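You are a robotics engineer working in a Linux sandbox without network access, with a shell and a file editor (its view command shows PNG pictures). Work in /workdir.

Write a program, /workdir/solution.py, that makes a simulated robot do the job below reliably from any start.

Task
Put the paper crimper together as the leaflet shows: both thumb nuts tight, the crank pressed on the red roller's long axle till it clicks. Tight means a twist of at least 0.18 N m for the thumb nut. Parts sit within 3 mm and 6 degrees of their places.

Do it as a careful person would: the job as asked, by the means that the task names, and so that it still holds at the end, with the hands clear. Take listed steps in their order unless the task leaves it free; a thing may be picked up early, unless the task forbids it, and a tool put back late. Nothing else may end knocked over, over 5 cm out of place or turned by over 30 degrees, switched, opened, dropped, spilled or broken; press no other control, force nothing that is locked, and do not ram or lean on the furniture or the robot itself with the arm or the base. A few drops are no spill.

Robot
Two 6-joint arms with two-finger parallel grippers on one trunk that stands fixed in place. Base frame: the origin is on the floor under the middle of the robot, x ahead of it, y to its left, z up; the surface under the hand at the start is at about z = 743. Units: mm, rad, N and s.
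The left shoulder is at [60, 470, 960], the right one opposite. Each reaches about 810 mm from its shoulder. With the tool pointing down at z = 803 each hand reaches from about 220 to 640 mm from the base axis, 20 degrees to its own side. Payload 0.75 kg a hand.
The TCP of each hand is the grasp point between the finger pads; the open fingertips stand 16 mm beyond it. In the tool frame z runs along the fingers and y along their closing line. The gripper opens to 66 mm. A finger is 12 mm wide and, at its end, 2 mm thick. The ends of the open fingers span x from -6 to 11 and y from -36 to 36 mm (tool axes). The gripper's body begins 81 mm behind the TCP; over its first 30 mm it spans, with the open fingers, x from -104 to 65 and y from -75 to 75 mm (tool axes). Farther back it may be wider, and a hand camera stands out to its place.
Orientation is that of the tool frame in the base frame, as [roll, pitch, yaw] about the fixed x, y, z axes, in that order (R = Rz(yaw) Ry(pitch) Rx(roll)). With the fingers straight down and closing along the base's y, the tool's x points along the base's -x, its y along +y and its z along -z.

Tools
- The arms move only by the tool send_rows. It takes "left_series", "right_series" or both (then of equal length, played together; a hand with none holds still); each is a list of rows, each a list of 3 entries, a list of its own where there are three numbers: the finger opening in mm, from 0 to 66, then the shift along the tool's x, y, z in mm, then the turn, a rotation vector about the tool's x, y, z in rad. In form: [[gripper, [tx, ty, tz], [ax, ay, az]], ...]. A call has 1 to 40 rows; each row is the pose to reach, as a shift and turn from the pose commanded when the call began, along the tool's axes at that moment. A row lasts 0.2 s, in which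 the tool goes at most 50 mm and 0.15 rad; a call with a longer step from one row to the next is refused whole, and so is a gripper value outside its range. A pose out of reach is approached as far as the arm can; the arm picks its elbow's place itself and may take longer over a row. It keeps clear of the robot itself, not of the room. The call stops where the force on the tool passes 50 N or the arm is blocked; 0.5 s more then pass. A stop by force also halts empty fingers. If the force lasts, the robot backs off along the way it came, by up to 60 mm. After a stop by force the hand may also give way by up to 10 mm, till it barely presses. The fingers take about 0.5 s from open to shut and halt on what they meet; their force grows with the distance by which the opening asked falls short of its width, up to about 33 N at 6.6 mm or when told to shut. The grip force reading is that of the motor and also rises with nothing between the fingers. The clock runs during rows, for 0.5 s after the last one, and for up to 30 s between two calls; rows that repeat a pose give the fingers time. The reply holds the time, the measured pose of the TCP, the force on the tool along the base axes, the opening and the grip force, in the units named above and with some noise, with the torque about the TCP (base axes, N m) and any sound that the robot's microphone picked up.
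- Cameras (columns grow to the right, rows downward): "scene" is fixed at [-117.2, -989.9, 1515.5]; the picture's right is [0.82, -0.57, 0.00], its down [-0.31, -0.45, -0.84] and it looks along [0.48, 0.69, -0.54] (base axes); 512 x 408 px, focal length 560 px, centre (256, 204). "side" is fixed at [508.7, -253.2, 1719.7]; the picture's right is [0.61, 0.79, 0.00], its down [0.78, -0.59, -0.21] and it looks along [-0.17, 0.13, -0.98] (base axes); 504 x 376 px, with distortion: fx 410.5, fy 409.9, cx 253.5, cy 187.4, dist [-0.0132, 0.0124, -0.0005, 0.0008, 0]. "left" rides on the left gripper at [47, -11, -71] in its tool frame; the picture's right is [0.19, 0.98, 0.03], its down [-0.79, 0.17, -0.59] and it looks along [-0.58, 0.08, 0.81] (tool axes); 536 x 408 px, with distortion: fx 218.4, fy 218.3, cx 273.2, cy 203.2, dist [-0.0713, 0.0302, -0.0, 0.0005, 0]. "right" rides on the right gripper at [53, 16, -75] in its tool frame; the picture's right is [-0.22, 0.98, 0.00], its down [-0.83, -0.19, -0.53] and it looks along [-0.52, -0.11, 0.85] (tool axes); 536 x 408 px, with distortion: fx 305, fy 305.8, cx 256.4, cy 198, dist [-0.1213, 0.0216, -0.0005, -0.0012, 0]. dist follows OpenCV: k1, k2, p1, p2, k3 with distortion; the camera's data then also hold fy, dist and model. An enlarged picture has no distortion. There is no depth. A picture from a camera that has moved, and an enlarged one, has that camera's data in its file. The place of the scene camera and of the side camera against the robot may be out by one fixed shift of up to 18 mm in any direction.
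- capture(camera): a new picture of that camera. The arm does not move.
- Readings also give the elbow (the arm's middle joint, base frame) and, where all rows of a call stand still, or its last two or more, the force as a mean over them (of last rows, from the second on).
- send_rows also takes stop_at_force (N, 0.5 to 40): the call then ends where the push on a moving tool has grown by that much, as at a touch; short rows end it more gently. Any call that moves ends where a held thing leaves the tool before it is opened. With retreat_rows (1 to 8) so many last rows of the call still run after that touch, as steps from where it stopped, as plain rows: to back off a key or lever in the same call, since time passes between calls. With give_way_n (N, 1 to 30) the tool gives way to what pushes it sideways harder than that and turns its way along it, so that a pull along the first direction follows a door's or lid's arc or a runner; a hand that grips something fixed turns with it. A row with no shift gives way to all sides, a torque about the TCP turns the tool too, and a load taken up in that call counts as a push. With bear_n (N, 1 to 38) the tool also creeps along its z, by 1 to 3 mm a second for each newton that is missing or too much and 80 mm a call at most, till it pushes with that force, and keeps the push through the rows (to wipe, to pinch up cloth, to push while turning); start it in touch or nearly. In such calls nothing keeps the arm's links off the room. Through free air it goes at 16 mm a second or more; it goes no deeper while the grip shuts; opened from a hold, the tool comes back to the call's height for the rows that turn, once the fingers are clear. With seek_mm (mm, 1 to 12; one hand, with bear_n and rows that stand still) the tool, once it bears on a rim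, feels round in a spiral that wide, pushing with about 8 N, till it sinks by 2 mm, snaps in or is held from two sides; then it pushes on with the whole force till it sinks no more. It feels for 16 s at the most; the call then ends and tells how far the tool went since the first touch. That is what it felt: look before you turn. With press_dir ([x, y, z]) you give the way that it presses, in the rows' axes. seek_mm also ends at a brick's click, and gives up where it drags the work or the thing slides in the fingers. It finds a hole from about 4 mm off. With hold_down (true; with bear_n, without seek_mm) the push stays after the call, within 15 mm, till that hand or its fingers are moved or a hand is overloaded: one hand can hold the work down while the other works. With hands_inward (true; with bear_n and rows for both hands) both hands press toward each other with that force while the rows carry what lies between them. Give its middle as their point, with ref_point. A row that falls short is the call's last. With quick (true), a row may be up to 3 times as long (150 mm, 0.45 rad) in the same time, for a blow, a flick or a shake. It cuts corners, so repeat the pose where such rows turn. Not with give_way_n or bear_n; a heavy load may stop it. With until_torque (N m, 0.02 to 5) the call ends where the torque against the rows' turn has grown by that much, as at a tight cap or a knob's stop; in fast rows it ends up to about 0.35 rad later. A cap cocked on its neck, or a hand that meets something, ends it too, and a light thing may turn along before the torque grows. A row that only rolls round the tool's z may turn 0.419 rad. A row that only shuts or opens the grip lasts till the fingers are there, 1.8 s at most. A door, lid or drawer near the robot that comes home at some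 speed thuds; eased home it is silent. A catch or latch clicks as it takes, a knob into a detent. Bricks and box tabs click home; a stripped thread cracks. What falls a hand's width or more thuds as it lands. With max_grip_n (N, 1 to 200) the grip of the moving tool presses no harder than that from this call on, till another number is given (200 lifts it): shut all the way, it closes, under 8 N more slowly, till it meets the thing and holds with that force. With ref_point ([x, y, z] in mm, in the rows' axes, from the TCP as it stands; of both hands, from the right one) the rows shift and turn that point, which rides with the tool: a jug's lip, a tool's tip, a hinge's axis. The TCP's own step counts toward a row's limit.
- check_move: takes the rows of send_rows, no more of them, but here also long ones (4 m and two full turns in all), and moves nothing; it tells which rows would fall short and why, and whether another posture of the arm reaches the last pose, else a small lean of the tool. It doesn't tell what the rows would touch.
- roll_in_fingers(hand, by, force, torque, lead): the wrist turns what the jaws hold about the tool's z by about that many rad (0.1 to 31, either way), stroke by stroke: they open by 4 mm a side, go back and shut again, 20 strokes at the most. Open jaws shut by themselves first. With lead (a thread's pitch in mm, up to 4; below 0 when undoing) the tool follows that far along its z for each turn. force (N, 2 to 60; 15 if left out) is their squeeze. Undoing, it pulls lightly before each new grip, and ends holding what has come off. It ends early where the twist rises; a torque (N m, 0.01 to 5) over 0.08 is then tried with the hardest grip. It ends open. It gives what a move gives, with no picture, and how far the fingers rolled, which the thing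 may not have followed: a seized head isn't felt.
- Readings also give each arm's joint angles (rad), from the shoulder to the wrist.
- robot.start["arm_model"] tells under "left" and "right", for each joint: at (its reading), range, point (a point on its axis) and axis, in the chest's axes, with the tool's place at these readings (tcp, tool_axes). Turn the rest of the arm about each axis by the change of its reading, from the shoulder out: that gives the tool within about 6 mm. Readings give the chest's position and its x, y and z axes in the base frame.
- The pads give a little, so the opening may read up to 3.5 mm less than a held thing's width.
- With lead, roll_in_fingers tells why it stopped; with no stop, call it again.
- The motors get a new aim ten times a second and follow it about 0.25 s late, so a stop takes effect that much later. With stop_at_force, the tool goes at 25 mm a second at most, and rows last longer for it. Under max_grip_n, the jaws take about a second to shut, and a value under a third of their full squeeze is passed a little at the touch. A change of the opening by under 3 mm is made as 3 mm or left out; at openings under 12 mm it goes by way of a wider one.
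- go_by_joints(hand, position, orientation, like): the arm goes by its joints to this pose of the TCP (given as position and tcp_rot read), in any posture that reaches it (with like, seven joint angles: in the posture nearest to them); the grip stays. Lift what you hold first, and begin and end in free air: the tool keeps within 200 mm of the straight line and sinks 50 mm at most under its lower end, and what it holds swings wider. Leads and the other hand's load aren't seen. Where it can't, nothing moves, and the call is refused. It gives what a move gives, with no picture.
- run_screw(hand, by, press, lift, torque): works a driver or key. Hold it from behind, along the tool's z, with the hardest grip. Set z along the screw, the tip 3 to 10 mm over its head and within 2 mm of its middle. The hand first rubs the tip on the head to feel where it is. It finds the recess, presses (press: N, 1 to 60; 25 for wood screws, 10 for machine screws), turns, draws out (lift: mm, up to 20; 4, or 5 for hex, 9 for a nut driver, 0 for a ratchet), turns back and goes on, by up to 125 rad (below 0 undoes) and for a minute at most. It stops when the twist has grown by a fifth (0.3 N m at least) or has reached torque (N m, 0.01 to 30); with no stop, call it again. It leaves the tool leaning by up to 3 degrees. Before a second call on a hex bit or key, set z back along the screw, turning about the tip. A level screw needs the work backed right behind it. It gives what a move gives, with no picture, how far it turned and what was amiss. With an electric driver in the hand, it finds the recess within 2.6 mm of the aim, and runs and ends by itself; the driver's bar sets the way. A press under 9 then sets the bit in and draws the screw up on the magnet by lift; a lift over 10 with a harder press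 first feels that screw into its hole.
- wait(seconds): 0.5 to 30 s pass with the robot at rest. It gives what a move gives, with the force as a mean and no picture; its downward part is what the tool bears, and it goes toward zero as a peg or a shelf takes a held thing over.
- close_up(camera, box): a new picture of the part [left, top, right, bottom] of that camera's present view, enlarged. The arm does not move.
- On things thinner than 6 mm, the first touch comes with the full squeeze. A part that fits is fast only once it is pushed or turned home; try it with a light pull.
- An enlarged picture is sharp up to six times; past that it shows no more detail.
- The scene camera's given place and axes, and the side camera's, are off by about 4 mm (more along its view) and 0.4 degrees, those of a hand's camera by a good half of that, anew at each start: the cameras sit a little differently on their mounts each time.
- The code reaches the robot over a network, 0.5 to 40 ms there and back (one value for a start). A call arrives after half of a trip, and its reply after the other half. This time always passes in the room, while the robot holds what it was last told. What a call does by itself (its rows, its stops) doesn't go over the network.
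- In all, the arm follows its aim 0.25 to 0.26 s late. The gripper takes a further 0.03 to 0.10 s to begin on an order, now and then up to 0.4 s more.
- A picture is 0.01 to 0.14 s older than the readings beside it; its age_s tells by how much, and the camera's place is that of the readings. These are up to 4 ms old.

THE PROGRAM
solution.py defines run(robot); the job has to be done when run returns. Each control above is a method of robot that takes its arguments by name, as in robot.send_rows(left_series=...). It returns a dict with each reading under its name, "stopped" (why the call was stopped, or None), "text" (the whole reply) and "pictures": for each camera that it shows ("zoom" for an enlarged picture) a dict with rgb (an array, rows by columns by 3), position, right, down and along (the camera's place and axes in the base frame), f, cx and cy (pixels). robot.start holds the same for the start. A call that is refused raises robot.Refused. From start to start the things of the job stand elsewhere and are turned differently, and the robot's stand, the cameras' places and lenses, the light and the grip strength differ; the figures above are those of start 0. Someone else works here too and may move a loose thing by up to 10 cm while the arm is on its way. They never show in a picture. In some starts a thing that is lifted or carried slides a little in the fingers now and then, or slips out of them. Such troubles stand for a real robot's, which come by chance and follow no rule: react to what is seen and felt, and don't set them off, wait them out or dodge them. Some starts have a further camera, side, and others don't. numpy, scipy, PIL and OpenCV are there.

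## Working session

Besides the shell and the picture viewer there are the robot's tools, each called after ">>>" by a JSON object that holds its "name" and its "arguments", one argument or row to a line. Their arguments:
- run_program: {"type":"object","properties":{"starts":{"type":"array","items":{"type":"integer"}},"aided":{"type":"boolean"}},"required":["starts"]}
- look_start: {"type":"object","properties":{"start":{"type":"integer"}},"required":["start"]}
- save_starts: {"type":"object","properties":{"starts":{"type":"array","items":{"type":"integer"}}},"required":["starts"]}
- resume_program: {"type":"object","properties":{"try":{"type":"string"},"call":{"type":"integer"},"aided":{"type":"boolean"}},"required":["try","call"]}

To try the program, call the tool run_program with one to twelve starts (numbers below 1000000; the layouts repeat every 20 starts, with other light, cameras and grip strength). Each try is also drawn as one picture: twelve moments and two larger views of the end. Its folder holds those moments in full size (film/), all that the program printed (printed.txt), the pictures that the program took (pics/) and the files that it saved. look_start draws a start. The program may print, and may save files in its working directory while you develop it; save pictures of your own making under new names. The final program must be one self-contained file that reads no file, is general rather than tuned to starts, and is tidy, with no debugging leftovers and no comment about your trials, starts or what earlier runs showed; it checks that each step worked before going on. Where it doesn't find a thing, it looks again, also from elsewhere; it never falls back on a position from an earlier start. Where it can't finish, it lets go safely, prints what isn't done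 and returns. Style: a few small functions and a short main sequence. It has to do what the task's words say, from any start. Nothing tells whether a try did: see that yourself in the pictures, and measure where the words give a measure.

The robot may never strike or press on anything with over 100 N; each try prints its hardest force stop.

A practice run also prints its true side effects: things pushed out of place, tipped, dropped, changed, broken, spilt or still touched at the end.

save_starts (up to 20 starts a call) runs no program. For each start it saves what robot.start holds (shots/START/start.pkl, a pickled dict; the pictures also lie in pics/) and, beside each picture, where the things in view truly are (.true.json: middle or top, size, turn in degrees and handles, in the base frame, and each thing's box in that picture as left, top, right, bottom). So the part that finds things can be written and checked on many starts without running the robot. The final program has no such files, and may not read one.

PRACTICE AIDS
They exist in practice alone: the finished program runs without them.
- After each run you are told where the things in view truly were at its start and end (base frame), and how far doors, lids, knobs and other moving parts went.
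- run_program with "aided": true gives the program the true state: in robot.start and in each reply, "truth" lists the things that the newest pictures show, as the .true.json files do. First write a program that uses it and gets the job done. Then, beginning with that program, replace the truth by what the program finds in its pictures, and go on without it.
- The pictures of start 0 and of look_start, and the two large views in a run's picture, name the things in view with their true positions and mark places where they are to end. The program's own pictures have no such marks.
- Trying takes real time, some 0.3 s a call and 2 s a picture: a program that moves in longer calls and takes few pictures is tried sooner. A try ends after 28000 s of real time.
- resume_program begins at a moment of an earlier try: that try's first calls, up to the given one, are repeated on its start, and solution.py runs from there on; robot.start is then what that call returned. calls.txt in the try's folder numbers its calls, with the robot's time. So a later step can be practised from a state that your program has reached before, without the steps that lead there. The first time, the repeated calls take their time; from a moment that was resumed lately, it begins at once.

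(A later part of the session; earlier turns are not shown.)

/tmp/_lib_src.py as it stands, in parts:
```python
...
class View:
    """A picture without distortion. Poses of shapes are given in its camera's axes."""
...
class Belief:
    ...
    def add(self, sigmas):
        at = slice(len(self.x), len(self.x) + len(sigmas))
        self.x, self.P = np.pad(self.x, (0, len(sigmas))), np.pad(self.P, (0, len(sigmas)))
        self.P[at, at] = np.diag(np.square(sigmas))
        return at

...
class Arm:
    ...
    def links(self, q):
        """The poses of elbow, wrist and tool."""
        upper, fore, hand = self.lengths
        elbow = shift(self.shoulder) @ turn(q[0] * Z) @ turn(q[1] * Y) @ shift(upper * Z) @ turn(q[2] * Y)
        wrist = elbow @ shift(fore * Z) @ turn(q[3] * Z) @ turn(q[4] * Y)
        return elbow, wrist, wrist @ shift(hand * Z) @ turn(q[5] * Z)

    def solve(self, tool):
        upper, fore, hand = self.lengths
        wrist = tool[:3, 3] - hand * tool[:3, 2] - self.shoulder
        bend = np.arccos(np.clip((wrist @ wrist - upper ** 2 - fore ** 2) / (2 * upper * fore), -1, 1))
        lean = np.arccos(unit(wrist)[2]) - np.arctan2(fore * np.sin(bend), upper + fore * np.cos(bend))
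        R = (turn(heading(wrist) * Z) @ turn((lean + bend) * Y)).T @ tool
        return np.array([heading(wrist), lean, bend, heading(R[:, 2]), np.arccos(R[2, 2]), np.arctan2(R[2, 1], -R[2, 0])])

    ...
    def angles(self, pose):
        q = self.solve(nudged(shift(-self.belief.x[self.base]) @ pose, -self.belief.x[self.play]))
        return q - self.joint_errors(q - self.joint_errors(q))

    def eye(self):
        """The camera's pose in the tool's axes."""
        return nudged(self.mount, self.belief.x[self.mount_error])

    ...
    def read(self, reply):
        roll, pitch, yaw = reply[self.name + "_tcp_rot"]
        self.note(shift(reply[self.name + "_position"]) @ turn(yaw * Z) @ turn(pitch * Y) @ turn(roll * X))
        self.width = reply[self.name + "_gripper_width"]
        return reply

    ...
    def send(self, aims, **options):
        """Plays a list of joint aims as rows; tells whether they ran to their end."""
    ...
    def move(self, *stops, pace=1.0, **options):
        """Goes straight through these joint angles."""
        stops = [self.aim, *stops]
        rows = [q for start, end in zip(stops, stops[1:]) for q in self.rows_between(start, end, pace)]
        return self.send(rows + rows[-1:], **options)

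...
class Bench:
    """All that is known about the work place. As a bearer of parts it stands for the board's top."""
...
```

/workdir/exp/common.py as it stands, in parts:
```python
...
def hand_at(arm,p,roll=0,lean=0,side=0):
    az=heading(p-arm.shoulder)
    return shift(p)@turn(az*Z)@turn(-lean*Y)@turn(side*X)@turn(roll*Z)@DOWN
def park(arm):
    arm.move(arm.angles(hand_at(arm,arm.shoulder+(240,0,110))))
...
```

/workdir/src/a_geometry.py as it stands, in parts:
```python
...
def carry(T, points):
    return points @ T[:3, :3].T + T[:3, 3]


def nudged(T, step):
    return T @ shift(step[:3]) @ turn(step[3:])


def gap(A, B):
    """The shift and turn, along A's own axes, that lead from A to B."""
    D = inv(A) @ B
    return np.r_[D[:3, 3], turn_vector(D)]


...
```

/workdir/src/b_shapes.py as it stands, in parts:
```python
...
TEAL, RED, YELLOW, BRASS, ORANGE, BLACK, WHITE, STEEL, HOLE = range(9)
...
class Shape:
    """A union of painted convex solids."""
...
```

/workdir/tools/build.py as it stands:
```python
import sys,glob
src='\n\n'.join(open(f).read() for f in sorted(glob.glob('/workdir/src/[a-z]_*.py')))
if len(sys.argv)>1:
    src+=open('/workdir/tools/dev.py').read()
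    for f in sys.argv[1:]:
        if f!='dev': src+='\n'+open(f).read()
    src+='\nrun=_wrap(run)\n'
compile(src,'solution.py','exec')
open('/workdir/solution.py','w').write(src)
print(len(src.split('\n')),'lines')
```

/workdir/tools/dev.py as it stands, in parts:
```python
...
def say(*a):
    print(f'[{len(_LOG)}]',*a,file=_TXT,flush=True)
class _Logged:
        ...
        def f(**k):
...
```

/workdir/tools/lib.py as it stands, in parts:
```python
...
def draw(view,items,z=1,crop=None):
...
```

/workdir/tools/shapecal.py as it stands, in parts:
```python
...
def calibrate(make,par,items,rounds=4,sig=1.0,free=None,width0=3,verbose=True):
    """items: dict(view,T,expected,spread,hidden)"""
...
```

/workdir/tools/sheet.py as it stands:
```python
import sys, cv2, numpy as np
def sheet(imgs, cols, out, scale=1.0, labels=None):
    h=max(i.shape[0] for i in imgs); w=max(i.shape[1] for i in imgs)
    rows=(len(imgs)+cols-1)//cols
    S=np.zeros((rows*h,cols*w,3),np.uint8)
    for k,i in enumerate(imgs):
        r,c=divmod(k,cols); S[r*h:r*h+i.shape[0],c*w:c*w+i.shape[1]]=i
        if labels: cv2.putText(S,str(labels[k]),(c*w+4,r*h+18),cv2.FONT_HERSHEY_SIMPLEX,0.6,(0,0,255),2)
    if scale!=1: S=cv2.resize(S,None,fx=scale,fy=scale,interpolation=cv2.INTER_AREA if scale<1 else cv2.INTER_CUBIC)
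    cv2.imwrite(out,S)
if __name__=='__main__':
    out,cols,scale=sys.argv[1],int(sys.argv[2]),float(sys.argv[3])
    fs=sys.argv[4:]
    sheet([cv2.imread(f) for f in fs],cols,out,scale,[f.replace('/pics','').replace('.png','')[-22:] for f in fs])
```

```bash
cd /workdir && cut -c1-220 runs/006_start41/log.txt | grep -v send_rows | head -30; grep -m1 send_rows runs/006_start41/log.txt | cut -c1-300; for d in runs/006*; do echo $(grep -h "true s" $d/log.txt | cut -c5-50) $(grep -h saw $d/log.txt | tail -1 | awk '{print $NF}') $(grep -h "] board" $d/log.txt | cut -c1-20) chi $(grep -h saw $d/log.txt | awk '{print $9}') $(grep -c MISS $d/log.txt); done
```

```text
[0] true s 0.9321428571428572 top [740.0, 865.0]
[4]    saw frame met 0.76 shown 1.00 chi 1 off [ -0.19  -0.31 -18.82  -1.    -1.27   0.02] s 0.9464
[4] examine True
[6]    saw frame met 0.79 shown 1.00 chi 1 off [-2.77 -1.03  1.53 -0.5   0.31  0.48] s 0.9361
[8]    saw frame met 0.81 shown 0.97 chi 3 off [ 1.32 -0.56 -1.39  0.23 -0.35 -0.2 ] s 0.9387
[10]    saw frame met 0.73 shown 0.98 chi 1 off [-0.32  0.06 -0.23 -0.05  0.12  0.26] s 0.9374
[12]    saw frame met 0.72 shown 1.00 chi 1 off [-0.2   0.7  -0.06  0.05  0.15 -0.18] s 0.9371
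[14]    saw frame met 0.81 shown 0.96 chi 1 off [-0.31 -0.12  0.59 -0.1  -0.14  0.04] s 0.9365
[14] left offs [-0.04  0.2  -0.25  0.91 -1.26 -1.15] flex [ 1.1  -0.44 -0.24] base [-0.04  0.01  1.08] mount [ 0.55 -1.4   0.32 -0.03 -0.19 -0.15] sd [0.47 0.86 1.74 0.1  0.2  0.28]
[25]    saw frame met 0.83 shown 1.00 chi 1 off [11.15  7.15 -7.3   0.17 -0.69 -2.23] s 0.9362
[25] examine True
[27]    saw frame met 0.83 shown 0.98 chi 0 off [-1.96 -1.39  0.04 -0.19 -0.1   0.07] s 0.9369
[29]    saw frame met 0.79 shown 0.91 chi 1 off [-1.92  0.24  0.28  0.13  0.16 -0.07] s 0.9353
[31]    saw frame met 0.77 shown 0.95 chi 1 off [-0.01  0.37 -0.18 -0.15 -0.04  0.04] s 0.9354
[33]    saw frame met 0.79 shown 0.96 chi 0 off [-0.36 -0.1   0.43 -0.04  0.18  0.05] s 0.9351
[35]    saw frame met 0.82 shown 1.00 chi 0 off [-0.08  0.    0.17  0.06  0.04  0.02] s 0.9350
[35] right offs [-0.04 -0.02 -0.24 -0.27 -0.39 -1.91] flex [ 0.74 -0.49  1.38] base [0.32 0.65 0.88] mount [ 0.33  2.58 -0.18  0.01 -0.03 -0.07] sd [0.52 0.96 1.35 0.1  0.23 0.26]
[44] board 741.3865717762878 frame [377.49  32.69 741.38  -0.    -0.    -2.88]
[44] cpu 2.89363649
true s 0.9321428571428572 top [740.0, 865.0] 0.9350 [44] board 741.38657 chi 1 1 3 1 1 1 1 0 1 1 0 0 0
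true s 0.9773809523809524 top [746.0, 877.0] 0.9768 [44] board 746.46774 chi 1 7 1 1 1 1 9 2 1 1 0 3 0
true s 0.9404761904761905 top [741.0, 867.0] 0.9389 [44] board 742.72556 chi 4 1 1 1 1 0 5 5 1 2 2 1 0
true s 0.955952380952381 top [741.0, 869.0] 0.9576 [44] board 742.36712 chi 0 2 0 1 1 0 4 1 1 1 1 1 0
true s 0.944047619047619 top [747.0, 874.0] 0.9474 [44] board 748.45953 chi 0 2 2 1 1 1 2 1 1 1 1 1 0
true s 0.9571428571428572 top [758.0, 887.0] 0.9568 [44] board 755.42435 chi 1 4 3 1 4 2 2 3 1 1 5 3 0
true s 0.944047619047619 top [756.0, 883.0] 0.9455 [44] board 755.97234 chi 1 2 2 0 1 1 1 3 1 1 0 1 0
true s 0.9821428571428571 top [749.0, 881.0] 0.9803 [44] board 750.72873 chi 1 2 2 2 3 1 1 1 2 1 2 2 0
true s 0.9607142857142857 top [750.0, 879.0] 0.9580 [44] board 752.75514 chi 1 1 3 1 2 3 2 2 2 4 1 2 0
true s 0.9785714285714285 top [741.0, 872.0] 0.9744 [44] board 741.39143 chi 1 3 1 0 1 0 10 2 1 1 3 0 0
true s 0.9785714285714285 top [744.0, 876.0] 0.9780 [44] board 745.26460 chi 1 1 0 1 1 1 2 2 2 1 2 0 0
true s 0.9904761904761905 top [754.0, 887.0] 0.9795 [44] board 752.65553 chi 1 3 1 1 1 1 6 3 1 3 2 2 0
```

```bash
cd /workdir && export OMP_NUM_THREADS=1 && ls runs/006_start41/pics | tail -5 && cat >> tools/lib.py <<'E'
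def load(d): 
    D=pickle.load(open(d+'/log.pkl','rb')); D['dir']=d
    files=sorted(f for f in glob.glob(d+'/pics/*.png') if '/000_' not in f); files.sort(key=lambda f:int(f.split('/')[-1].split('_')[0]))
    D['files']=dict(zip([k+1 for k,e in enumerate(D['log']) if e['reply']['pictures']],files))
    return D
def picture(D,call):
    p=dict(list(D['log'][call-1]['reply']['pictures'].values())[0]); p['rgb']=cv2.imread(D['files'][call])[...,::-1]; return p
E
cat > exp/t9.py <<'E'
import sys; sys.path+=['tools']
from shapecal import *
def make(p,w):
    return Shape([(BLACK,np.array([(p['x']+x*a+(p['xs'] if z<0 else 0),s*(w/2+y),z) for x in(-1,1) for a,y,z in((p['a0'],p['c0'],p['z']),(p['a0'],p['b0'],p['z']),(p['a1'],p['c1'],-24),(p['a1'],p['b1'],-24))])) for s in(-1,1)],1.0)
par=dict(x=3,xs=0,z=16,a0=6,c0=0,b0=2.5,a1=18,c1=1,b1=18)
I={}
for d in sorted(glob.glob('runs/006*')):
    D=load(d)
    for k,e in enumerate(D['extra']):
        I.setdefault(k%4,[]).append(dict(view=View(picture(D,e['call'])),T=inv(e['eye']),expected=inv(e['eye']),spread=e['spread'],hidden=lambda P,Xm=e['eye']: carry(Xm,P)[:,2]<-18,k=d[-2:]+e['arm'],w=e['width']))
ims=[]
for k in(0,1,2):
    items=I[k]; ws=np.array([a['w'] for a in items]); print(ws)
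    w=np.median(ws); q=calibrate(lambda p:make(p,w),par,items,7,3,width0=8,verbose=False)
    G=np.array([gap(a['expected'],a['T'])*[1,1,1,57,57,57] for a in items]); print(G.mean(0),G.std(0),np.sort([a['met'] for a in items]))
    ims+=[draw(a['view'],[(make(q,w),a['T'])],1) for a in items[::9]]
sheet(ims,3,'view/a.png',1)
E
python3 exp/t9.py
```

```text
047_zoom.png
050_zoom.json
050_zoom.png
052_zoom.json
052_zoom.png
[65.9 65.9 65.9 65.9 65.9 65.9 65.9 65.9 65.9 65.9 66.  66.  65.9 65.9 66.  66.  66.1 66.1 65.9 65.9 65.9 65.9 65.9 65.9]
x=3.04±0.24 xs=-3.05±0.16 z=16.05±0.47 a0=5.05±0.04 c0=0.22±0.18 b0=1.77±0.22 a1=16.03±0.17 c1=4.01±0.23 b1=19.66±0.44
[ 0.02  0.   -0.18  0.    0.   -0.01] [0.38 0.31 1.7  0.03 0.01 0.17] [0.76 0.76 0.83 0.83 0.85 0.86 0.86 0.87 0.87 0.87 0.88 0.88 0.88 0.88 0.89 0.89 0.89 0.89 0.89 0.89 0.89 0.89 0.89 0.9 ]
[40.  40.  40.  40.  40.  40.  40.  40.  40.  40.  40.  40.  40.1 40.1 40.  40.  39.9 39.9 40.  40.  40.  40.  39.9 39.9]
x=3.03±0.24 xs=-3.14±0.16 z=16.03±0.48 a0=5.03±0.05 c0=0.07±0.11 b0=1.72±0.16 a1=16.03±0.17 c1=4.00±0.16 b1=19.74±0.37
[ 0.01  0.02 -0.17  0.01  0.    0.  ] [0.37 0.3  1.64 0.03 0.02 0.16] [0.75 0.77 0.84 0.87 0.87 0.87 0.87 0.88 0.88 0.88 0.88 0.88 0.88 0.88 0.89 0.89 0.89 0.89 0.89 0.89 0.9  0.9  0.9  0.9 ]
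[18.1 18.1 17.9 17.9 17.9 17.9 18.1 18.1 18.  18.  17.9 17.9 18.1 18.1 18.  18.  17.8 17.8 18.1 18.1 18.1 18.1 18.1 18.1]
x=2.97±0.24 xs=-3.22±0.16 z=16.15±0.48 a0=5.00±0.06 c0=-0.02±0.05 b0=1.67±0.10 a1=16.05±0.18 c1=4.00±0.10 b1=19.83±0.31
[ 0.01  0.02 -0.15  0.01  0.   -0.01] [0.3  0.3  1.53 0.03 0.02 0.16] [0.78 0.85 0.86 0.86 0.88 0.88 0.88 0.88 0.88 0.89 0.89 0.89 0.89 0.89 0.89 0.9  0.9  0.9  0.9  0.9  0.9  0.9  0.9  0.9 ]
```

View /workdir/view/a.png

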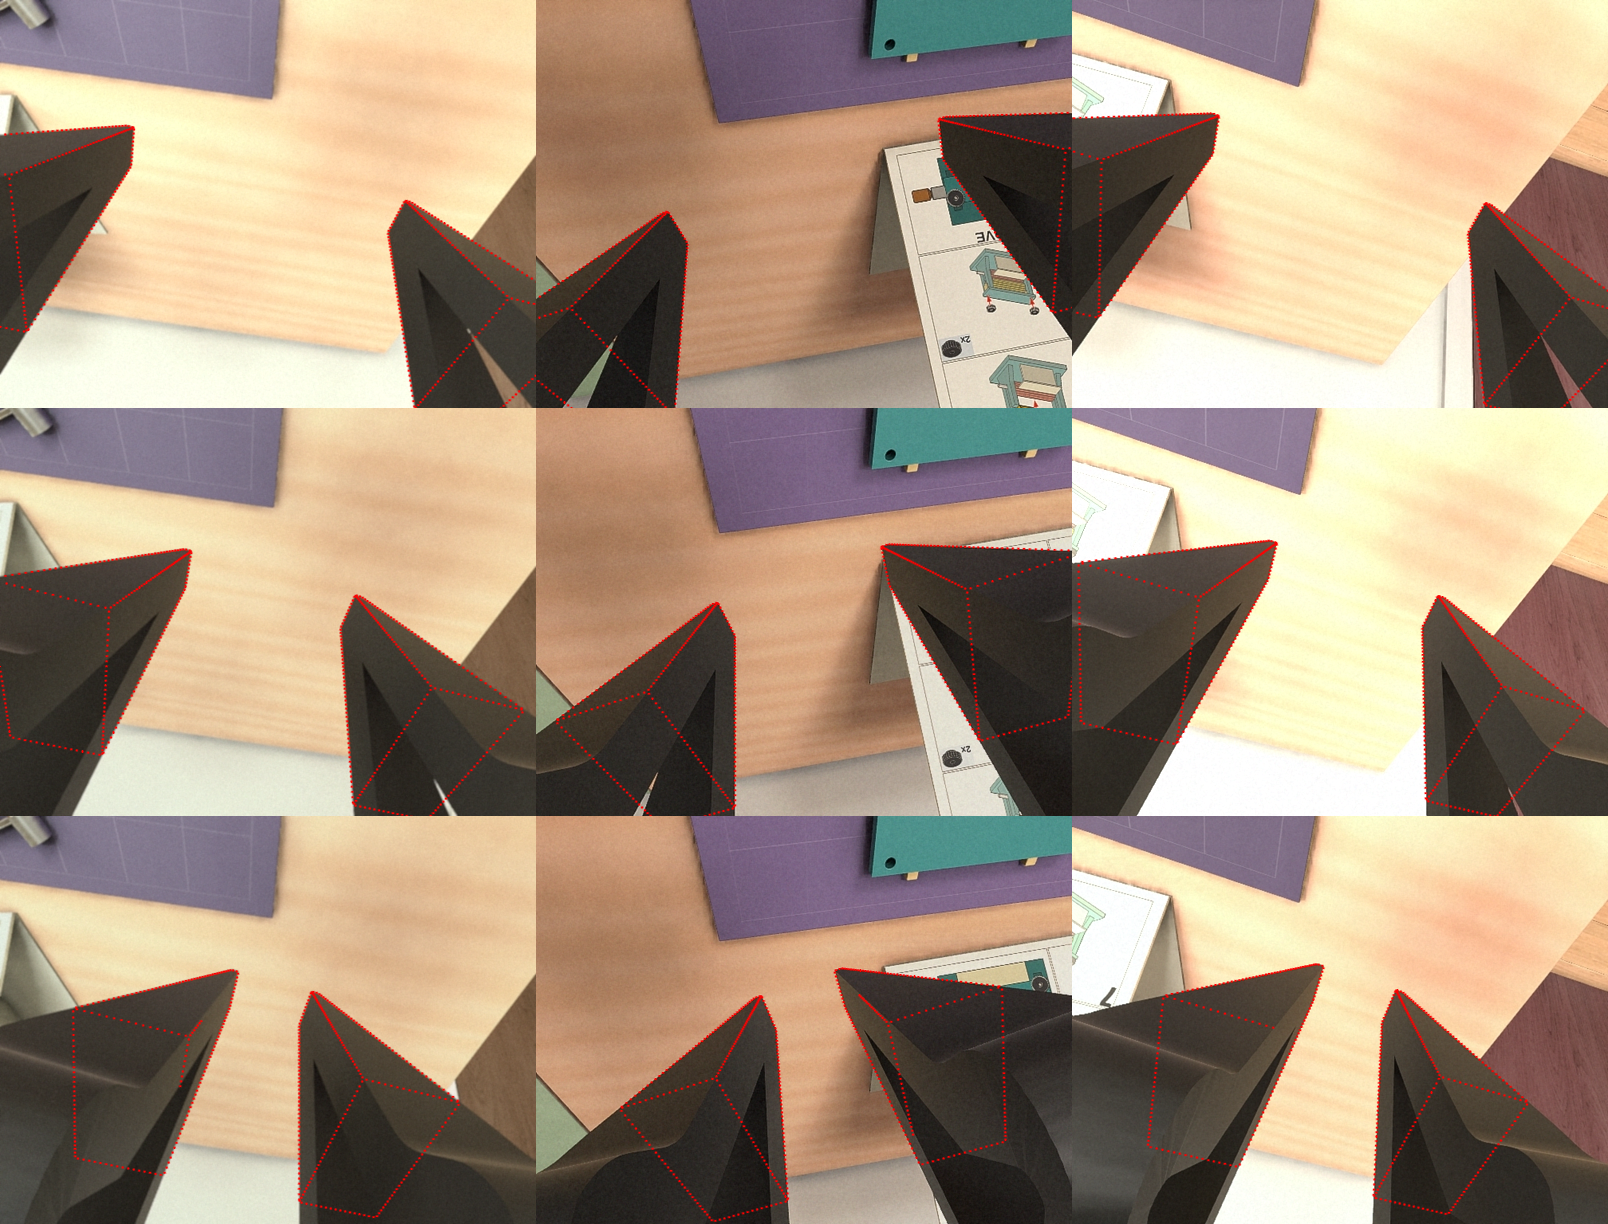

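```bash
cd /workdir && export OMP_NUM_THREADS=1 && cat > exp/t10.py <<'E'
import sys,json; sys.path+=['tools']
from lib import *
names={}
for f in glob.glob('shots/*/pics/*.true.json'):
    for t in json.load(open(f))['things']:
        if not any(w in t['name'] for w in('crimper','roller','bearing','bridge','nut','crank','project')): names.setdefault(t['name'],set()).add((f.split('/')[1],tuple(t['centre']),tuple(t.get('size',()))))
for k,v in names.items(): print(k,v)
def moves(pat):
  for d in sorted(glob.glob(pat)):
    D=pickle.load(open(d+'/log.pkl','rb'))
    class R: start=dict(D['start'])
    if 'pictures' not in R.start: R.start['pictures']=pickle.load(open('shots/3/start.pkl','rb'))['pictures']
    b=Bench(R)
    for e in D['log']:
        if e['call']!='send_rows': continue
        for a in b.arms:
            rows=e['args'].get(a.name+'_series')
            if not rows: continue
            C=a.links(a.aim)[-1]; Q=np.array([a.aim]+[a.solve(nudged(C,np.r_[r[1],r[2]])) for r in rows]); q0=a.q; a.read(e['reply']); a.aim=Q[-1]
            if e['reply']['stopped']: a.aim=a.q; continue
            yield d,a,q0,Q,e['reply']
if __name__=='__main__':
  R=[(d+a.name,a.q.copy(),a.q-q0,(a.q-a.aim)*1e3,len(Q)) for d,a,q0,Q,r in moves('runs/006*')]
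  q=np.array([r[1] for r in R]); dq=np.array([r[2] for r in R]); E=np.array([r[3] for r in R]); n=np.array([r[4] for r in R])
  for j in range(6):
    m=np.abs(dq[:,j])>.06; s=np.sign(dq[m,j]); l1=np.sin(q[m,1]); l2=np.sin(q[m,1]+q[m,2]); l3=np.sin(q[m,1]+q[m,2]+q[m,4])
    A=np.c_[np.ones(m.sum()),l1,l3,s,s*l1,s*l3,dq[m,j]/n[m]*10]; c=np.linalg.lstsq(A,E[m,j],rcond=None)[0]; print(j,m.sum(),c,'res',(E[m,j]-A@c).std().round(2))
E
python3 exp/t10.py
```

```text
blue cloth {('13', (651.0, -795.0, 735.0), ())}
0 182 [ 0.41  0.79 -3.17 -0.61 -1.1  -5.26  9.63] res 3.55
1 195 [ -3.2   20.9   -2.09 -12.87  -3.24   1.25  -1.14] res 4.77
2 197 [  6.93 -10.35  -5.69  -7.06   2.34   0.42  -0.83] res 7.42
3 108 [ 4.18 -7.32  2.81 -0.98  1.96  1.41 -6.57] res 6.73
4 188 [-2.3   5.37  4.17 -1.57 -0.3  -0.63 -5.03] res 4.74
5 181 [  1.24   1.87 -11.22   3.75  -7.91 -12.74   1.33] res 6.36
```

```bash
cd /workdir && export OMP_NUM_THREADS=1 && cat > exp/t11.py <<'E'
import sys; sys.path+=['exp']
from t10 import *
rows=[];keys={};Q0={}
for d,a,q0,Q,r in moves('runs/006*'):
    k=keys.setdefault(d+a.name,len(keys)); Q0.setdefault(k,q0); C=a.links(a.aim)[-1]
    J=np.array([(a.solve(nudged(C,e*1e-3))-a.aim)/1e-3 for e in np.eye(6)]).T
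    rows.append((k,a.q.copy(),a.q-q0,(a.q-a.aim),J))
A=[];y=[];jj=[];nf=6
for k,q,dq,e,J in rows:
    for j in range(6):
        if abs(dq[j])<.05 or q[2]<.5: continue
        s=np.sign(dq[j]); l1,l3=np.sin(q[1]),np.sin(q[1]+q[2]+q[4])
        r=np.zeros(6*nf+6*len(keys)); r[j*nf:j*nf+nf]=[1,l1,l3,s,s*l1,s*l3]; r[6*nf+6*k:6*nf+6*k+6]=J[j]*[1e3,1e3,1e3,1,1,1]; A.append(r); y.append(e[j]*1e3); jj.append(j)
A=np.array(A);y=np.array(y);jj=np.array(jj); w=np.ones(len(y))
for it in range(5):
    c=np.linalg.solve(A.T@(A*w[:,None])+np.diag([1e-4]*36+[.02]*(6*len(keys))),A.T@(w*y)); r=y-A@c; w=1/(1+(r/4)**2)
for j in range(6): print(j,c[j*nf:j*nf+nf],'res',r[jj==j].std().round(2),np.percentile(np.abs(r[jj==j]),[50,90]))
print(c[36:].reshape(-1,6)[:8])
E
python3 exp/t11.py
```

```text
blue cloth {('13', (651.0, -795.0, 735.0), ())}
0 [  0.45   3.67 -10.87   5.39  -3.75  -8.54] res 4.08 [2.32 5.9 ]
1 [ -2.2   16.51  -3.73 -11.39  -6.12   5.25] res 4.41 [2.62 6.73]
2 [ 2.65 -8.35  1.37 -8.38  1.89  4.68] res 5.65 [2.26 9.18]
3 [ 4.71 -7.13  3.62 -3.6   0.41  3.94] res 6.61 [ 3.19 10.57]
4 [ 3.34  5.01 -0.16 -5.27  1.01  4.45] res 3.99 [2.06 6.25]
5 [ 0.75  0.35 -8.78  4.28 -8.42 -8.2 ] res 5.71 [2.36 8.78]
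[[-0.01 -0.1   1.29  0.71  2.89 -0.89]
 [-0.5  -1.84  2.22  5.39  3.1   4.13]
 [-1.36  1.12  1.64 -4.31 -3.42  0.81]
 [-0.87  0.43  0.49 -2.2  -1.83 -3.65]
 [-0.23  0.53  0.28 -2.07  0.08 -1.6 ]
 [-0.37 -0.62  1.29  3.2  -0.98  0.23]
 [ 0.69  1.9   2.49 -2.6   1.88  2.62]
 [ 0.23 -0.12  2.27 -0.58 -1.52  1.69]]
```

```bash
cd /workdir && cat > exp/e4.py <<'E'
def run(robot):
    b=Bench(robot); rng=np.random.default_rng(1)
    for arm in b.arms: park(arm)
    arm=b.right
    q0=arm.angles(hand_at(arm,arm.shoulder+(300,400,-20),0,0)); arm.move(q0+[0,-.05,0,0,0,0]); arm.move(q0,pace=.1)
    st=np.array([1.5,3,3,2,2,2])*1e-3; base=arm.aim.copy()
    for k in list(range(0,9))+list(range(8,-9,-1))+[-8,-8]+list(range(-7,6)):
        arm.send([base+k*st]); say('stair',k,((arm.q-base)*1e3).round(1),((arm.q-arm.aim)*1e3).round(1))
    for mode in('dither','slow'):
      for t in range(8):
        q=q0+rng.uniform(-1,1,6)*[.1,.04,.05,.1,.1,.3]
        if mode=='dither':
            arm.move(q); amp=np.array([8,30,30,14,14,12])*1e-3
            arm.send([q+amp*(1-i/18)*np.sin(i*np.pi/2) for i in range(1,17)]+[q])
        else:
            a0=arm.aim.copy(); arm.send([a0+(q-a0)*(1-(1-u)**2) for u in np.linspace(0,1,9)[1:]]+[q])
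        say(mode,((arm.q-arm.aim)*1e3).round(1),np.sign(q-a0) if mode=='slow' else '')
E
python3 tools/build.py exp/common.py exp/e4.py
```

```text
826 lines
```

>>> {"name": "run_program", "arguments": {
  "starts": [42,52],
  "aided": true
}}

```text
start 42: the program ran to its end; ended at 99 s after 69 calls; force stops 0; side effects: none; picture: runs/007_start42/film.png
truly, at the start (base frame, mm): crimper frame middle [368.0, -196.0, 812.0], turned 56.0 degrees; red fluted roller middle [379.0, 205.0, 761.0], turned -3.0 degrees; yellow fluted roller middle [467.0, 199.0, 761.0], turned 33.0 degrees; bearing block middle [541.0, -27.0, 758.0], turned -132.0 degrees; bearing block middle [237.0, -268.0, 758.0], turned 114.0 degrees; top bridge middle [471.0, -264.0, 758.0], turned 91.0 degrees; thumb nut middle [300.0, 47.0, 753.0], turned -45.0 degrees; thumb nut middle [260.0, -153.0, 753.0], turned -111.0 degrees; hand crank middle [537.0, 182.0, 755.0], turned 141.0 degrees; purple project board middle [427.0, -32.0, 745.0], turned -100.0 degrees
truly, at the end (base frame, mm): crimper frame middle [368.0, -196.0, 812.0], turned 56.0 degrees; red fluted roller middle [379.0, 205.0, 761.0], turned -3.0 degrees; yellow fluted roller middle [467.0, 199.0, 761.0], turned 33.0 degrees; bearing block middle [541.0, -27.0, 758.0], turned -132.0 degrees; bearing block middle [237.0, -268.0, 758.0], turned 114.0 degrees; top bridge middle [471.0, -264.0, 758.0], turned 91.0 degrees; thumb nut middle [300.0, 47.0, 753.0], turned -45.0 degrees; thumb nut middle [260.0, -153.0, 753.0], turned -111.0 degrees; hand crank middle [537.0, 182.0, 755.0], turned 141.0 degrees; purple project board middle [427.0, -32.0, 745.0], turned -100.0 degrees; crimper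 leaflet middle [743.0, -67.0, 870.0], turned -94.0 degrees

start 52: the program ran to its end; ended at 101 s after 69 calls; force stops 0; side effects: none; picture: runs/007_start52/film.png
truly, at the start (base frame, mm): crimper frame middle [320.0, -46.0, 806.0], turned 80.0 degrees; red fluted roller middle [323.0, 237.0, 755.0], turned 78.0 degrees; yellow fluted roller middle [411.0, 250.0, 755.0], turned 2.0 degrees; bearing block middle [459.0, 141.0, 753.0], turned 121.0 degrees; bearing block middle [445.0, -128.0, 753.0], turned 20.0 degrees; top bridge middle [533.0, -217.0, 752.0], turned 76.0 degrees; thumb nut middle [544.0, 64.0, 747.0], turned -54.0 degrees; thumb nut middle [516.0, -76.0, 747.0], turned -55.0 degrees; hand crank middle [518.0, 255.0, 749.0], turned -73.0 degrees; purple project board middle [420.0, 15.0, 740.0], turned -88.0 degrees
truly, at the end (base frame, mm): crimper frame middle [320.0, -46.0, 806.0], turned 80.0 degrees; red fluted roller middle [323.0, 237.0, 755.0], turned 78.0 degrees; yellow fluted roller middle [411.0, 250.0, 755.0], turned 2.0 degrees; bearing block middle [459.0, 141.0, 753.0], turned 121.0 degrees; bearing block middle [445.0, -128.0, 753.0], turned 20.0 degrees; top bridge middle [533.0, -217.0, 752.0], turned 76.0 degrees; thumb nut middle [544.0, 64.0, 747.0], turned -54.0 degrees; thumb nut middle [516.0, -76.0, 747.0], turned -55.0 degrees; hand crank middle [518.0, 255.0, 749.0], turned -73.0 degrees; purple project board middle [420.0, 15.0, 740.0], turned -88.0 degrees; crimper leaflet middle [720.0, 137.0, 864.0], turned -84.0 degrees
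```

```bash
cd /workdir && cut -d' ' -f2- runs/007_start42/log.txt | tr -s ' '; cut -d' ' -f2- runs/007_start52/log.txt | tr -s ' ' | awk 'NR%4==1 || NR>41'
```

```text
stair 0 [ 1.8 -6.3 -3.2 -1.6 0.5 -1.2] [ 1.8 -6.3 -3.2 -1.6 0.5 -1.2]
stair 1 [ 0.9 2.9 -4.2 0.4 6.3 -1.4] [-0.6 -0.1 -7.2 -1.6 4.3 -3.4]
stair 2 [ 1.8 2.7 -2.8 -0.4 5.2 4.6] [-1.2 -3.3 -8.8 -4.4 1.2 0.6]
stair 3 [ 1.9 6.1 -3.1 1.7 8.1 3.4] [ -2.6 -2.9 -12.1 -4.3 2.1 -2.6]
stair 4 [2.6 8.1 2.3 1.7 8.6 5.1] [-3.4 -3.9 -9.7 -6.3 0.6 -2.9]
stair 5 [ 3.4 11.5 5.1 7.9 11.3 6. ] [-4.1 -3.5 -9.9 -2.1 1.3 -4. ]
stair 6 [ 4.1 12.8 8.8 6.9 11.3 6.8] [-4.9 -5.2 -9.2 -5.1 -0.7 -5.2]
stair 7 [ 8.1 13. 15.7 7.1 9.2 9.7] [-2.4 -8. -5.3 -6.9 -4.8 -4.3]
stair 8 [ 8.4 16.6 19.4 13.3 12.8 10.1] [-3.6 -7.4 -4.6 -2.7 -3.2 -5.9]
stair 8 [ 8.9 16.5 19.6 13.4 12.7 10.6] [-3.1 -7.5 -4.4 -2.6 -3.3 -5.4]
stair 7 [ 8.5 20.9 19.9 13.4 16.1 10.3] [-2. -0.1 -1.1 -0.6 2.1 -3.7]
stair 6 [ 9.1 21.7 17.2 11.4 17.1 10.1] [ 0.1 3.7 -0.8 -0.6 5.1 -1.9]
stair 5 [ 8.3 21.7 16.3 8.2 8.8 9.8] [ 0.8 6.7 1.3 -1.8 -1.2 -0.2]
stair 4 [ 7.4 21.7 12.6 7. 10.7 7.1] [ 1.4 9.7 0.6 -1. 2.7 -0.9]
stair 3 [ 6. 20.3 12.1 1.9 9.5 6.4] [ 1.5 11.3 3.1 -4.1 3.5 0.4]
stair 2 [ 5.1 21.5 1.4 3.8 12. 3.2] [ 2.1 15.5 -4.6 -0.2 8. -0.8]
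stair 1 [ 4.6 22.5 -2.6 1.7 12.2 3. ] [ 3.1 19.5 -5.6 -0.3 10.2 1. ]
stair 0 [ 3.9 21.4 -8.4 0.5 10. 2.6] [ 3.9 21.4 -8.4 0.5 10. 2.6]
stair -1 [ 1.2 20.7 -9. -1.6 9.3 0.2] [ 2.7 23.7 -6. 0.4 11.3 2.2]
stair -2 [ -2.2 20.7 -11.8 -1.6 5.1 -1.2] [ 0.8 26.7 -5.8 2.4 9.1 2.8]
stair -3 [ -5.6 19.3 -12.8 -1.7 4.5 -4.6] [-1.1 28.3 -3.8 4.3 10.5 1.4]
stair -4 [ -5.5 16.4 -13.5 -10.8 4.1 -3.1] [ 0.5 28.4 -1.5 -2.8 12.1 4.9]
stair -5 [ -7.5 12.6 -13.9 -10.7 -0.8 -5.1] [-0. 27.6 1.1 -0.7 9.2 4.9]
stair -6 [ -9.5 10.5 -17.7 -10.6 -2. -18.1] [-0.5 28.5 0.3 1.4 10. -6.1]
stair -7 [ -9.7 5.4 -17.3 -15.4 -7.4 -17.4] [ 0.8 26.4 3.7 -1.4 6.6 -3.4]
stair -8 [-11.4 3.7 -25.5 -15.1 -8.6 -20.1] [ 0.6 27.7 -1.5 0.9 7.4 -4.1]
stair -8 [-11.7 3. -25.9 -15.1 -10.5 -20.4] [ 0.3 27. -1.9 0.9 5.5 -4.4]
stair -8 [-11.7 3. -25.9 -15.1 -10.5 -20.4] [ 0.3 27. -1.9 0.9 5.5 -4.4]
stair -7 [-11.2 0.8 -23.3 -17.3 -14.7 -12.4] [-0.7 21.8 -2.3 -3.3 -0.7 1.6]
stair -6 [-11.2 0.8 -23.3 -17.3 -14.7 -12.4] [-2.2 18.8 -5.3 -5.3 -2.7 -0.4]
stair -5 [-10.4 1.3 -24.3 -12.3 -10.1 -11.6] [-2.9 16.3 -9.3 -2.3 -0.1 -1.6]
stair -4 [ -7.8 1.5 -20.8 -12.5 -8.9 -9. ] [-1.8 13.5 -8.8 -4.5 -0.9 -1. ]
stair -3 [ -7.7 1.6 -18.6 -8.4 -7. -9.6] [-3.2 10.6 -9.6 -2.4 -1. -3.6]
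stair -2 [ -6.1 1.8 -13.8 -6.6 0.9 -6.4] [-3.1 7.8 -7.8 -2.6 4.9 -2.4]
stair -1 [ -5.1 1.1 -12.3 -3.6 0.1 -5.8] [-3.6 4.1 -9.3 -1.6 2.1 -3.8]
stair 0 [ -4.9 1.1 -12.3 -1.6 0.2 -4. ] [ -4.9 1.1 -12.3 -1.6 0.2 -4. ]
stair 1 [ -1.3 3.4 -12.9 -1.6 4.4 -0.3] [ -2.8 0.4 -15.9 -3.6 2.4 -2.3]
stair 2 [ 1. 3.6 -5.1 -1.6 5.5 2. ] [ -2. -2.4 -11.1 -5.6 1.5 -2. ]
stair 3 [ 4. 6.2 -2. -1.6 3.8 5. ] [ -0.5 -2.8 -11. -7.6 -2.2 -1. ]
stair 4 [ 4.1 9.9 -0.8 5.8 6.8 5.9] [ -1.9 -2.1 -12.8 -2.2 -1.2 -2.1]
stair 5 [ 6.5 12.6 7.1 5.9 10.3 6.3] [-1. -2.4 -7.9 -4.1 0.3 -3.7]
dither [ 0.1 8.8 1.8 -1.6 -2.5 3.4] 
dither [-1.7 13.5 -8.1 -1.3 1.3 -5.8] 
dither [ 1.3 11.6 -3.5 -1.4 7. 2.6] 
dither [-1.9 10.8 -7.2 -0.4 6.2 2.3] 
dither [-0.3 13.6 -9.2 -4.4 3.1 2.8] 
dither [ -1.5 15.6 -10.6 -4.6 2.4 3.4] 
dither [ 0.1 15.5 -9.8 -2.4 4.6 -1.5] 
dither [-0.8 11.2 -4.7 -1.4 2.8 2.5] 
slow [ 1.9 -0.7 -0.7 -3.6 9.3 -2.4] [-1. 1. -1. 1. -1. 1.]
slow [ -3.8 26.6 -13.8 0.9 -3.2 1.4] [ 1. -1. 1. 1. 1. -1.]
slow [-1.5 27.4 0.8 -4.4 7. 4.6] [ 1. -1. -1. -1. -1. -1.]
slow [ 1.3 -4.7 -9. -4.1 5.3 -3.2] [-1. 1. 1. 1. -1. 1.]
slow [-4. 10.1 -0.7 0.4 1.9 -4. ] [ 1. -1. -1. -1. 1. 1.]
slow [ 0.7 -2.5 -7.9 -6.7 -0.6 2.6] [-1. 1. 1. 1. 1. -1.]
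slow [ -0.8 29. -11.5 1.1 9.2 -4.5] [ 1. -1. 1. -1. -1. 1.]
slow [ 2.1 18.1 -1.6 -0.8 7.2 -1.8] [-1. 1. -1. -1. -1. 1.]
cpu 0.44016011
stair 0 [ 3.6 -10.7 0.9 -1.6 -0.2 2.6] [ 3.6 -10.7 0.9 -1.6 -0.2 2.6]
stair 4 [4.4 7.1 4. 5.8 7.9 4.2] [-1.6 -4.9 -8. -2.2 -0.1 -3.8]
stair 8 [ 8.2 17.6 17.9 13.6 14.4 14.9] [-3.8 -6.4 -6.1 -2.4 -1.6 -1.1]
stair 5 [ 8.7 17.9 14.1 9.3 13.9 12. ] [ 1.2 2.9 -0.9 -0.7 3.9 2. ]
stair 1 [ 3.6 18.2 -0.4 3.9 12.2 8.7] [ 2.1 15.2 -3.4 1.9 10.2 6.7]
stair -3 [ 0.1 11.2 -4.7 -5.7 -2.5 -2.3] [ 4.6 20.2 4.3 0.3 3.5 3.7]
stair -7 [ -8.4 0.6 -15.5 -15.3 -15.4 -14. ] [ 2.1 21.6 5.5 -1.3 -1.4 0. ]
stair -7 [-10.5 -4.3 -14.5 -15.1 -19.5 -16. ] [ 0. 16.7 6.5 -1.1 -5.5 -2. ]
stair -3 [ -5.6 -4.2 -11.3 -6.6 -12.6 -3.8] [-1.1 4.8 -2.3 -0.6 -6.6 2.2]
stair 1 [-0.1 -2.4 -3.1 -1.6 1.5 0.9] [-1.6 -5.4 -6.1 -3.6 -0.5 -1.1]
stair 5 [ 2.6 10.1 6.5 7.8 9.4 5.1] [-4.9 -4.9 -8.5 -2.2 -0.6 -4.9]
dither [-1.4 12.6 0.6 -1.6 -2. 1.9] 
dither [ 0.6 6.5 -0.6 -2.9 -1.3 3. ] 
dither [ 0.3 10.8 -4.7 -1. 5. -0.4] 
dither [-0.9 11.7 -1.8 0.7 3.7 -0.8] 
dither [ 0.6 10.4 -4.2 -5.5 -2.6 1.1] 
dither [-0.1 9.5 -3.9 -3.5 -1.5 -0.6] 
dither [-0.9 9.9 -5.7 2.7 1. -2. ] 
dither [ 0.6 5.7 -2.7 -0.6 -1. -0.2] 
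slow [ 3.7 -4.8 1.7 -2.5 5.8 -3. ] [-1. 1. -1. 1. -1. 1.]
slow [-1.8 22.3 -6.5 -0.8 -3.6 5.6] [ 1. -1. 1. 1. 1. -1.]
slow [-2.2 23.8 3.6 0.6 2.2 7.2] [ 1. -1. -1. -1. -1. -1.]
slow [ 1.8 -4.6 -9.4 -0.9 10. -8. ] [-1. 1. 1. 1. -1. 1.]
slow [-3.6 11.4 0.1 2.6 0.5 -2.8] [ 1. -1. -1. -1. 1. 1.]
slow [ 0.4 -4.6 -1.8 -1. -2.8 0.8] [-1. 1. 1. 1. 1. -1.]
slow [ 0. 26.9 -8.4 1.1 8. -5.6] [ 1. -1. 1. -1. -1. 1.]
slow [ 2.8 11.3 4. -0.4 5.9 -6.1] [-1. 1. -1. -1. -1. 1.]
cpu 0.44935629
```

```bash
cd /workdir && export OMP_NUM_THREADS=1 && python3 - <<'E'
import sys; sys.path+=['exp']
from t10 import *
prev=None
for k,(d,a,q0,Q,r) in enumerate(moves('runs/004_start3')):
    if len(Q)<4 and k<75:
        A,B=a.links(Q[0])[-1],a.links(Q[-1])[-1]
        print(a.name[0],len(Q)-1,(gap(A,B)[:3]).round(1),'dq cmd',((Q[-1]-Q[0])*1e3).round(0),'dq',((a.q-q0)*1e3).round(0),'dp',gap(a.links(q0)[-1],a.links(a.q)[-1])[:3].round(1))
E
```

```text
blue cloth {('13', (651.0, -795.0, 735.0), ())}
l 2 [0. 0. 0.] dq cmd [-0. -0.  0. -0. -0. -0.] dq [-0.  0. -0. -1.  1. -0.] dp [ 0.3 -0.1  0. ]
l 1 [-0.6  0.8  0. ] dq cmd [ 2.  3. -5.  0.  2.  2.] dq [-1.  2. -5.  0. -2. -1.] dp [-1.3 -0.3 -0.3]
l 1 [-0.6  0.8 -0. ] dq cmd [ 2.  3. -5.  0.  2.  2.] dq [ 0.  2. -5.  0.  0.  0.] dp [-1.1  0.1 -0.5]
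l 1 [-0.6  0.8  0. ] dq cmd [ 2.  3. -5.  0.  2.  2.] dq [ 0.  4. -8. -0.  4.  2.] dp [-1.   0.1 -0.2]
l 1 [-0.6  0.8  0. ] dq cmd [ 2.  3. -5. -0.  2.  2.] dq [ 2.  5. -8. -0.  4.  3.] dp [-1.   1.   0.3]
l 1 [-0.6  0.8 -0. ] dq cmd [ 2.  3. -5.  0.  2.  2.] dq [ 2.  1. -2.  2.  1.  2.] dp [-0.3  1.3 -0.1]
l 1 [-0.6  0.8  0. ] dq cmd [ 1.  3. -5.  0.  2.  1.] dq [-0.  6. -9.  3.  6.  1.] dp [-0.6  0.5  0.3]
l 1 [-0.6  0.8 -0. ] dq cmd [ 1.  3. -5. -0.  2.  1.] dq [-0.  3. -4.  0.  2. -0.] dp [-0.6 -0.1  0.1]
l 1 [-0.6  0.8  0. ] dq cmd [ 1.  3. -5. -0.  2.  1.] dq [ 2.  1. -3. -0.  1.  2.] dp [-0.3  1.  -0.1]
l 1 [ 0.6 -0.8  0. ] dq cmd [-1. -3.  5. -0. -2. -1.] dq [0. 0. 0. 0. 0. 0.] dp [ 0. -0.  0.]
l 1 [ 0.6 -0.8 -0. ] dq cmd [-1. -3.  5.  0. -2. -1.] dq [-0.  2. -5.  0.  5. -0.] dp [-0.1 -0.1 -0.6]
l 1 [ 0.6 -0.8  0. ] dq cmd [-1. -3.  5. -0. -2. -1.] dq [0. 0. 0. 0. 0. 0.] dp [0. 0. 0.]
l 1 [ 0.6 -0.8  0. ] dq cmd [-2. -3.  5.  0. -2. -2.] dq [ 0. -0.  1. -0. -0.  0.] dp [ 0.1  0.1 -0. ]
l 1 [ 0.6 -0.8 -0. ] dq cmd [-2. -3.  5.  0. -2. -2.] dq [-0. -2.  3.  0. -5. -4.] dp [-0.2 -0.   0.1]
l 1 [ 0.6 -0.8  0. ] dq cmd [-2. -3.  5. -0. -2. -2.] dq [-3. -0.  3.  0. -1. -3.] dp [ 0.5 -1.5  0.7]
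l 1 [ 0.6 -0.8  0. ] dq cmd [-2. -3.  5. -0. -2. -2.] dq [-0.  0.  7. -0. -2.  1.] dp [ 1.3 -0.2  2.3]
l 1 [ 0.6 -0.8 -0. ] dq cmd [-2. -3.  5.  0. -2. -2.] dq [-0. -0.  3. -0. -2. -0.] dp [ 0.3 -0.1  0.8]
l 1 [ 0.6 -0.8  0. ] dq cmd [-2. -3.  5.  0. -2. -2.] dq [-2.  2.  1. -0.  1. -2.] dp [ 0.5 -1.1  1.3]
l 1 [ 0.6 -0.8  0. ] dq cmd [-2. -3.  5. -0. -2. -2.] dq [-3. -2.  9. -0. -5. -3.] dp [ 1.  -1.4  1.8]
l 1 [ 0.6 -0.8  0. ] dq cmd [-2. -3.  5. -0. -2. -2.] dq [-0.  0. -0. -0. -0. -0.] dp [-0.1 -0.1  0.2]
l 1 [ 0.6 -0.8  0. ] dq cmd [-2. -3.  5.  0. -2. -2.] dq [-0. -1.  7. -0. -3. -0.] dp [ 0.9 -0.2  1.6]
l 1 [ 0.6 -0.8 -0. ] dq cmd [-2. -3.  5.  0. -2. -2.] dq [-4.  0.  5. -0. -3. -4.] dp [ 0.5 -2.1  1.5]
l 1 [ 0.6 -0.8  0. ] dq cmd [-2. -3.  4. -0. -2. -2.] dq [ 0. -2. 10. -0. -5.  0.] dp [1.2 0.2 1.9]
l 1 [ 0.6 -0.8  0. ] dq cmd [-2. -3.  4. -0. -2. -2.] dq [-2. -0.  1. -0. -0. -2.] dp [ 0.1 -0.9  0. ]
l 1 [ 0.6 -0.8  0. ] dq cmd [-2. -3.  4.  0. -2. -2.] dq [-1. -1.  1. -0. -0. -0.] dp [ 0.2 -0.5 -0.1]
l 1 [-0.6  0.8  0. ] dq cmd [ 2.  3. -4. -0.  2.  2.] dq [0. 0. 0. 0. 0. 0.] dp [-0.  0. -0.]
l 1 [-0.6  0.8  0. ] dq cmd [ 2.  3. -4.  0.  2.  2.] dq [ 0. -0. -0.  0.  0. -0.] dp [ 0.  -0.  -0.1]
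l 1 [-0.6  0.8  0. ] dq cmd [ 2.  3. -4. -0.  2.  2.] dq [0. 0. 0. 0. 0. 0.] dp [-0.  0. -0.]
l 1 [-0.6  0.8  0. ] dq cmd [ 2.  3. -5. -0.  2.  2.] dq [-0.  2. -8.  0.  5. -0.] dp [-0.7 -0.2 -1.5]
l 1 [-0.6  0.8  0. ] dq cmd [ 2.  3. -5. -0.  2.  2.] dq [-0.  0. -1. -0.  1. -0.] dp [-0.1 -0.1 -0.1]
l 1 [-0.6  0.8  0. ] dq cmd [ 2.  3. -5.  0.  2.  2.] dq [ 1. -3. -3.  0. -0.  3.] dp [-0.7  0.7 -2.3]
l 1 [-0.6  0.8  0. ] dq cmd [ 2.  3. -5.  0.  2.  2.] dq [0. 0. 0. 0. 0. 0.] dp [ 0. -0.  0.]
l 1 [-0.6  0.8 -0. ] dq cmd [ 2.  3. -5. -0.  2.  2.] dq [  1.   3. -11.   0.   5.   1.] dp [-1.4  0.4 -1.9]
l 1 [0.8 0.6 0. ] dq cmd [ 1. -3.  6.  0. -3.  1.] dq [ 2. -0. -0. -0.  0. -0.] dp [-0.   1.  -0.1]
l 1 [0.8 0.6 0. ] dq cmd [ 1. -3.  6.  0. -3.  1.] dq [ 1. -0.  2.  0. -2.  3.] dp [0.1 0.7 0.5]
l 1 [0.8 0.6 0. ] dq cmd [ 1. -3.  6. -0. -2.  1.] dq [ 1.  0.  3. -0.  0.  1.] dp [0.6 0.5 0.9]
l 1 [0.8 0.6 0. ] dq cmd [ 1. -3.  6.  0. -2.  1.] dq [ 1. -1.  9. -0. -4.  1.] dp [1.1 0.7 2.4]
l 1 [ 0.8  0.6 -0. ] dq cmd [ 1. -3.  6. -0. -2.  1.] dq [ 0. -3.  9. -0. -2.  0.] dp [1.4 0.3 0.9]
l 1 [ 0.8  0.6 -0. ] dq cmd [ 1. -3.  6.  0. -2.  1.] dq [ 2. -2.  4.  0. -1.  2.] dp [ 0.5  0.9 -0.1]
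l 1 [0.8 0.6 0. ] dq cmd [ 1. -3.  6. -0. -2.  1.] dq [ 0. -6. 10.  0. -4.  0.] dp [ 1.5  0.2 -0.2]
l 1 [ 0.8  0.6 -0. ] dq cmd [ 1. -3.  6.  0. -2.  1.] dq [ 3. -3.  7.  0. -4.  3.] dp [0.8 1.4 0.4]
l 1 [-0.8 -0.6  0. ] dq cmd [-1.  3. -6. -0.  2. -1.] dq [ 0. -0.  0.  0. -0.  0.] dp [ 0.   0.1 -0. ]
l 1 [-0.8 -0.6  0. ] dq cmd [-1.  3. -6.  0.  2. -1.] dq [0. 0. 0. 0. 0. 0.] dp [-0.  0.  0.]
```

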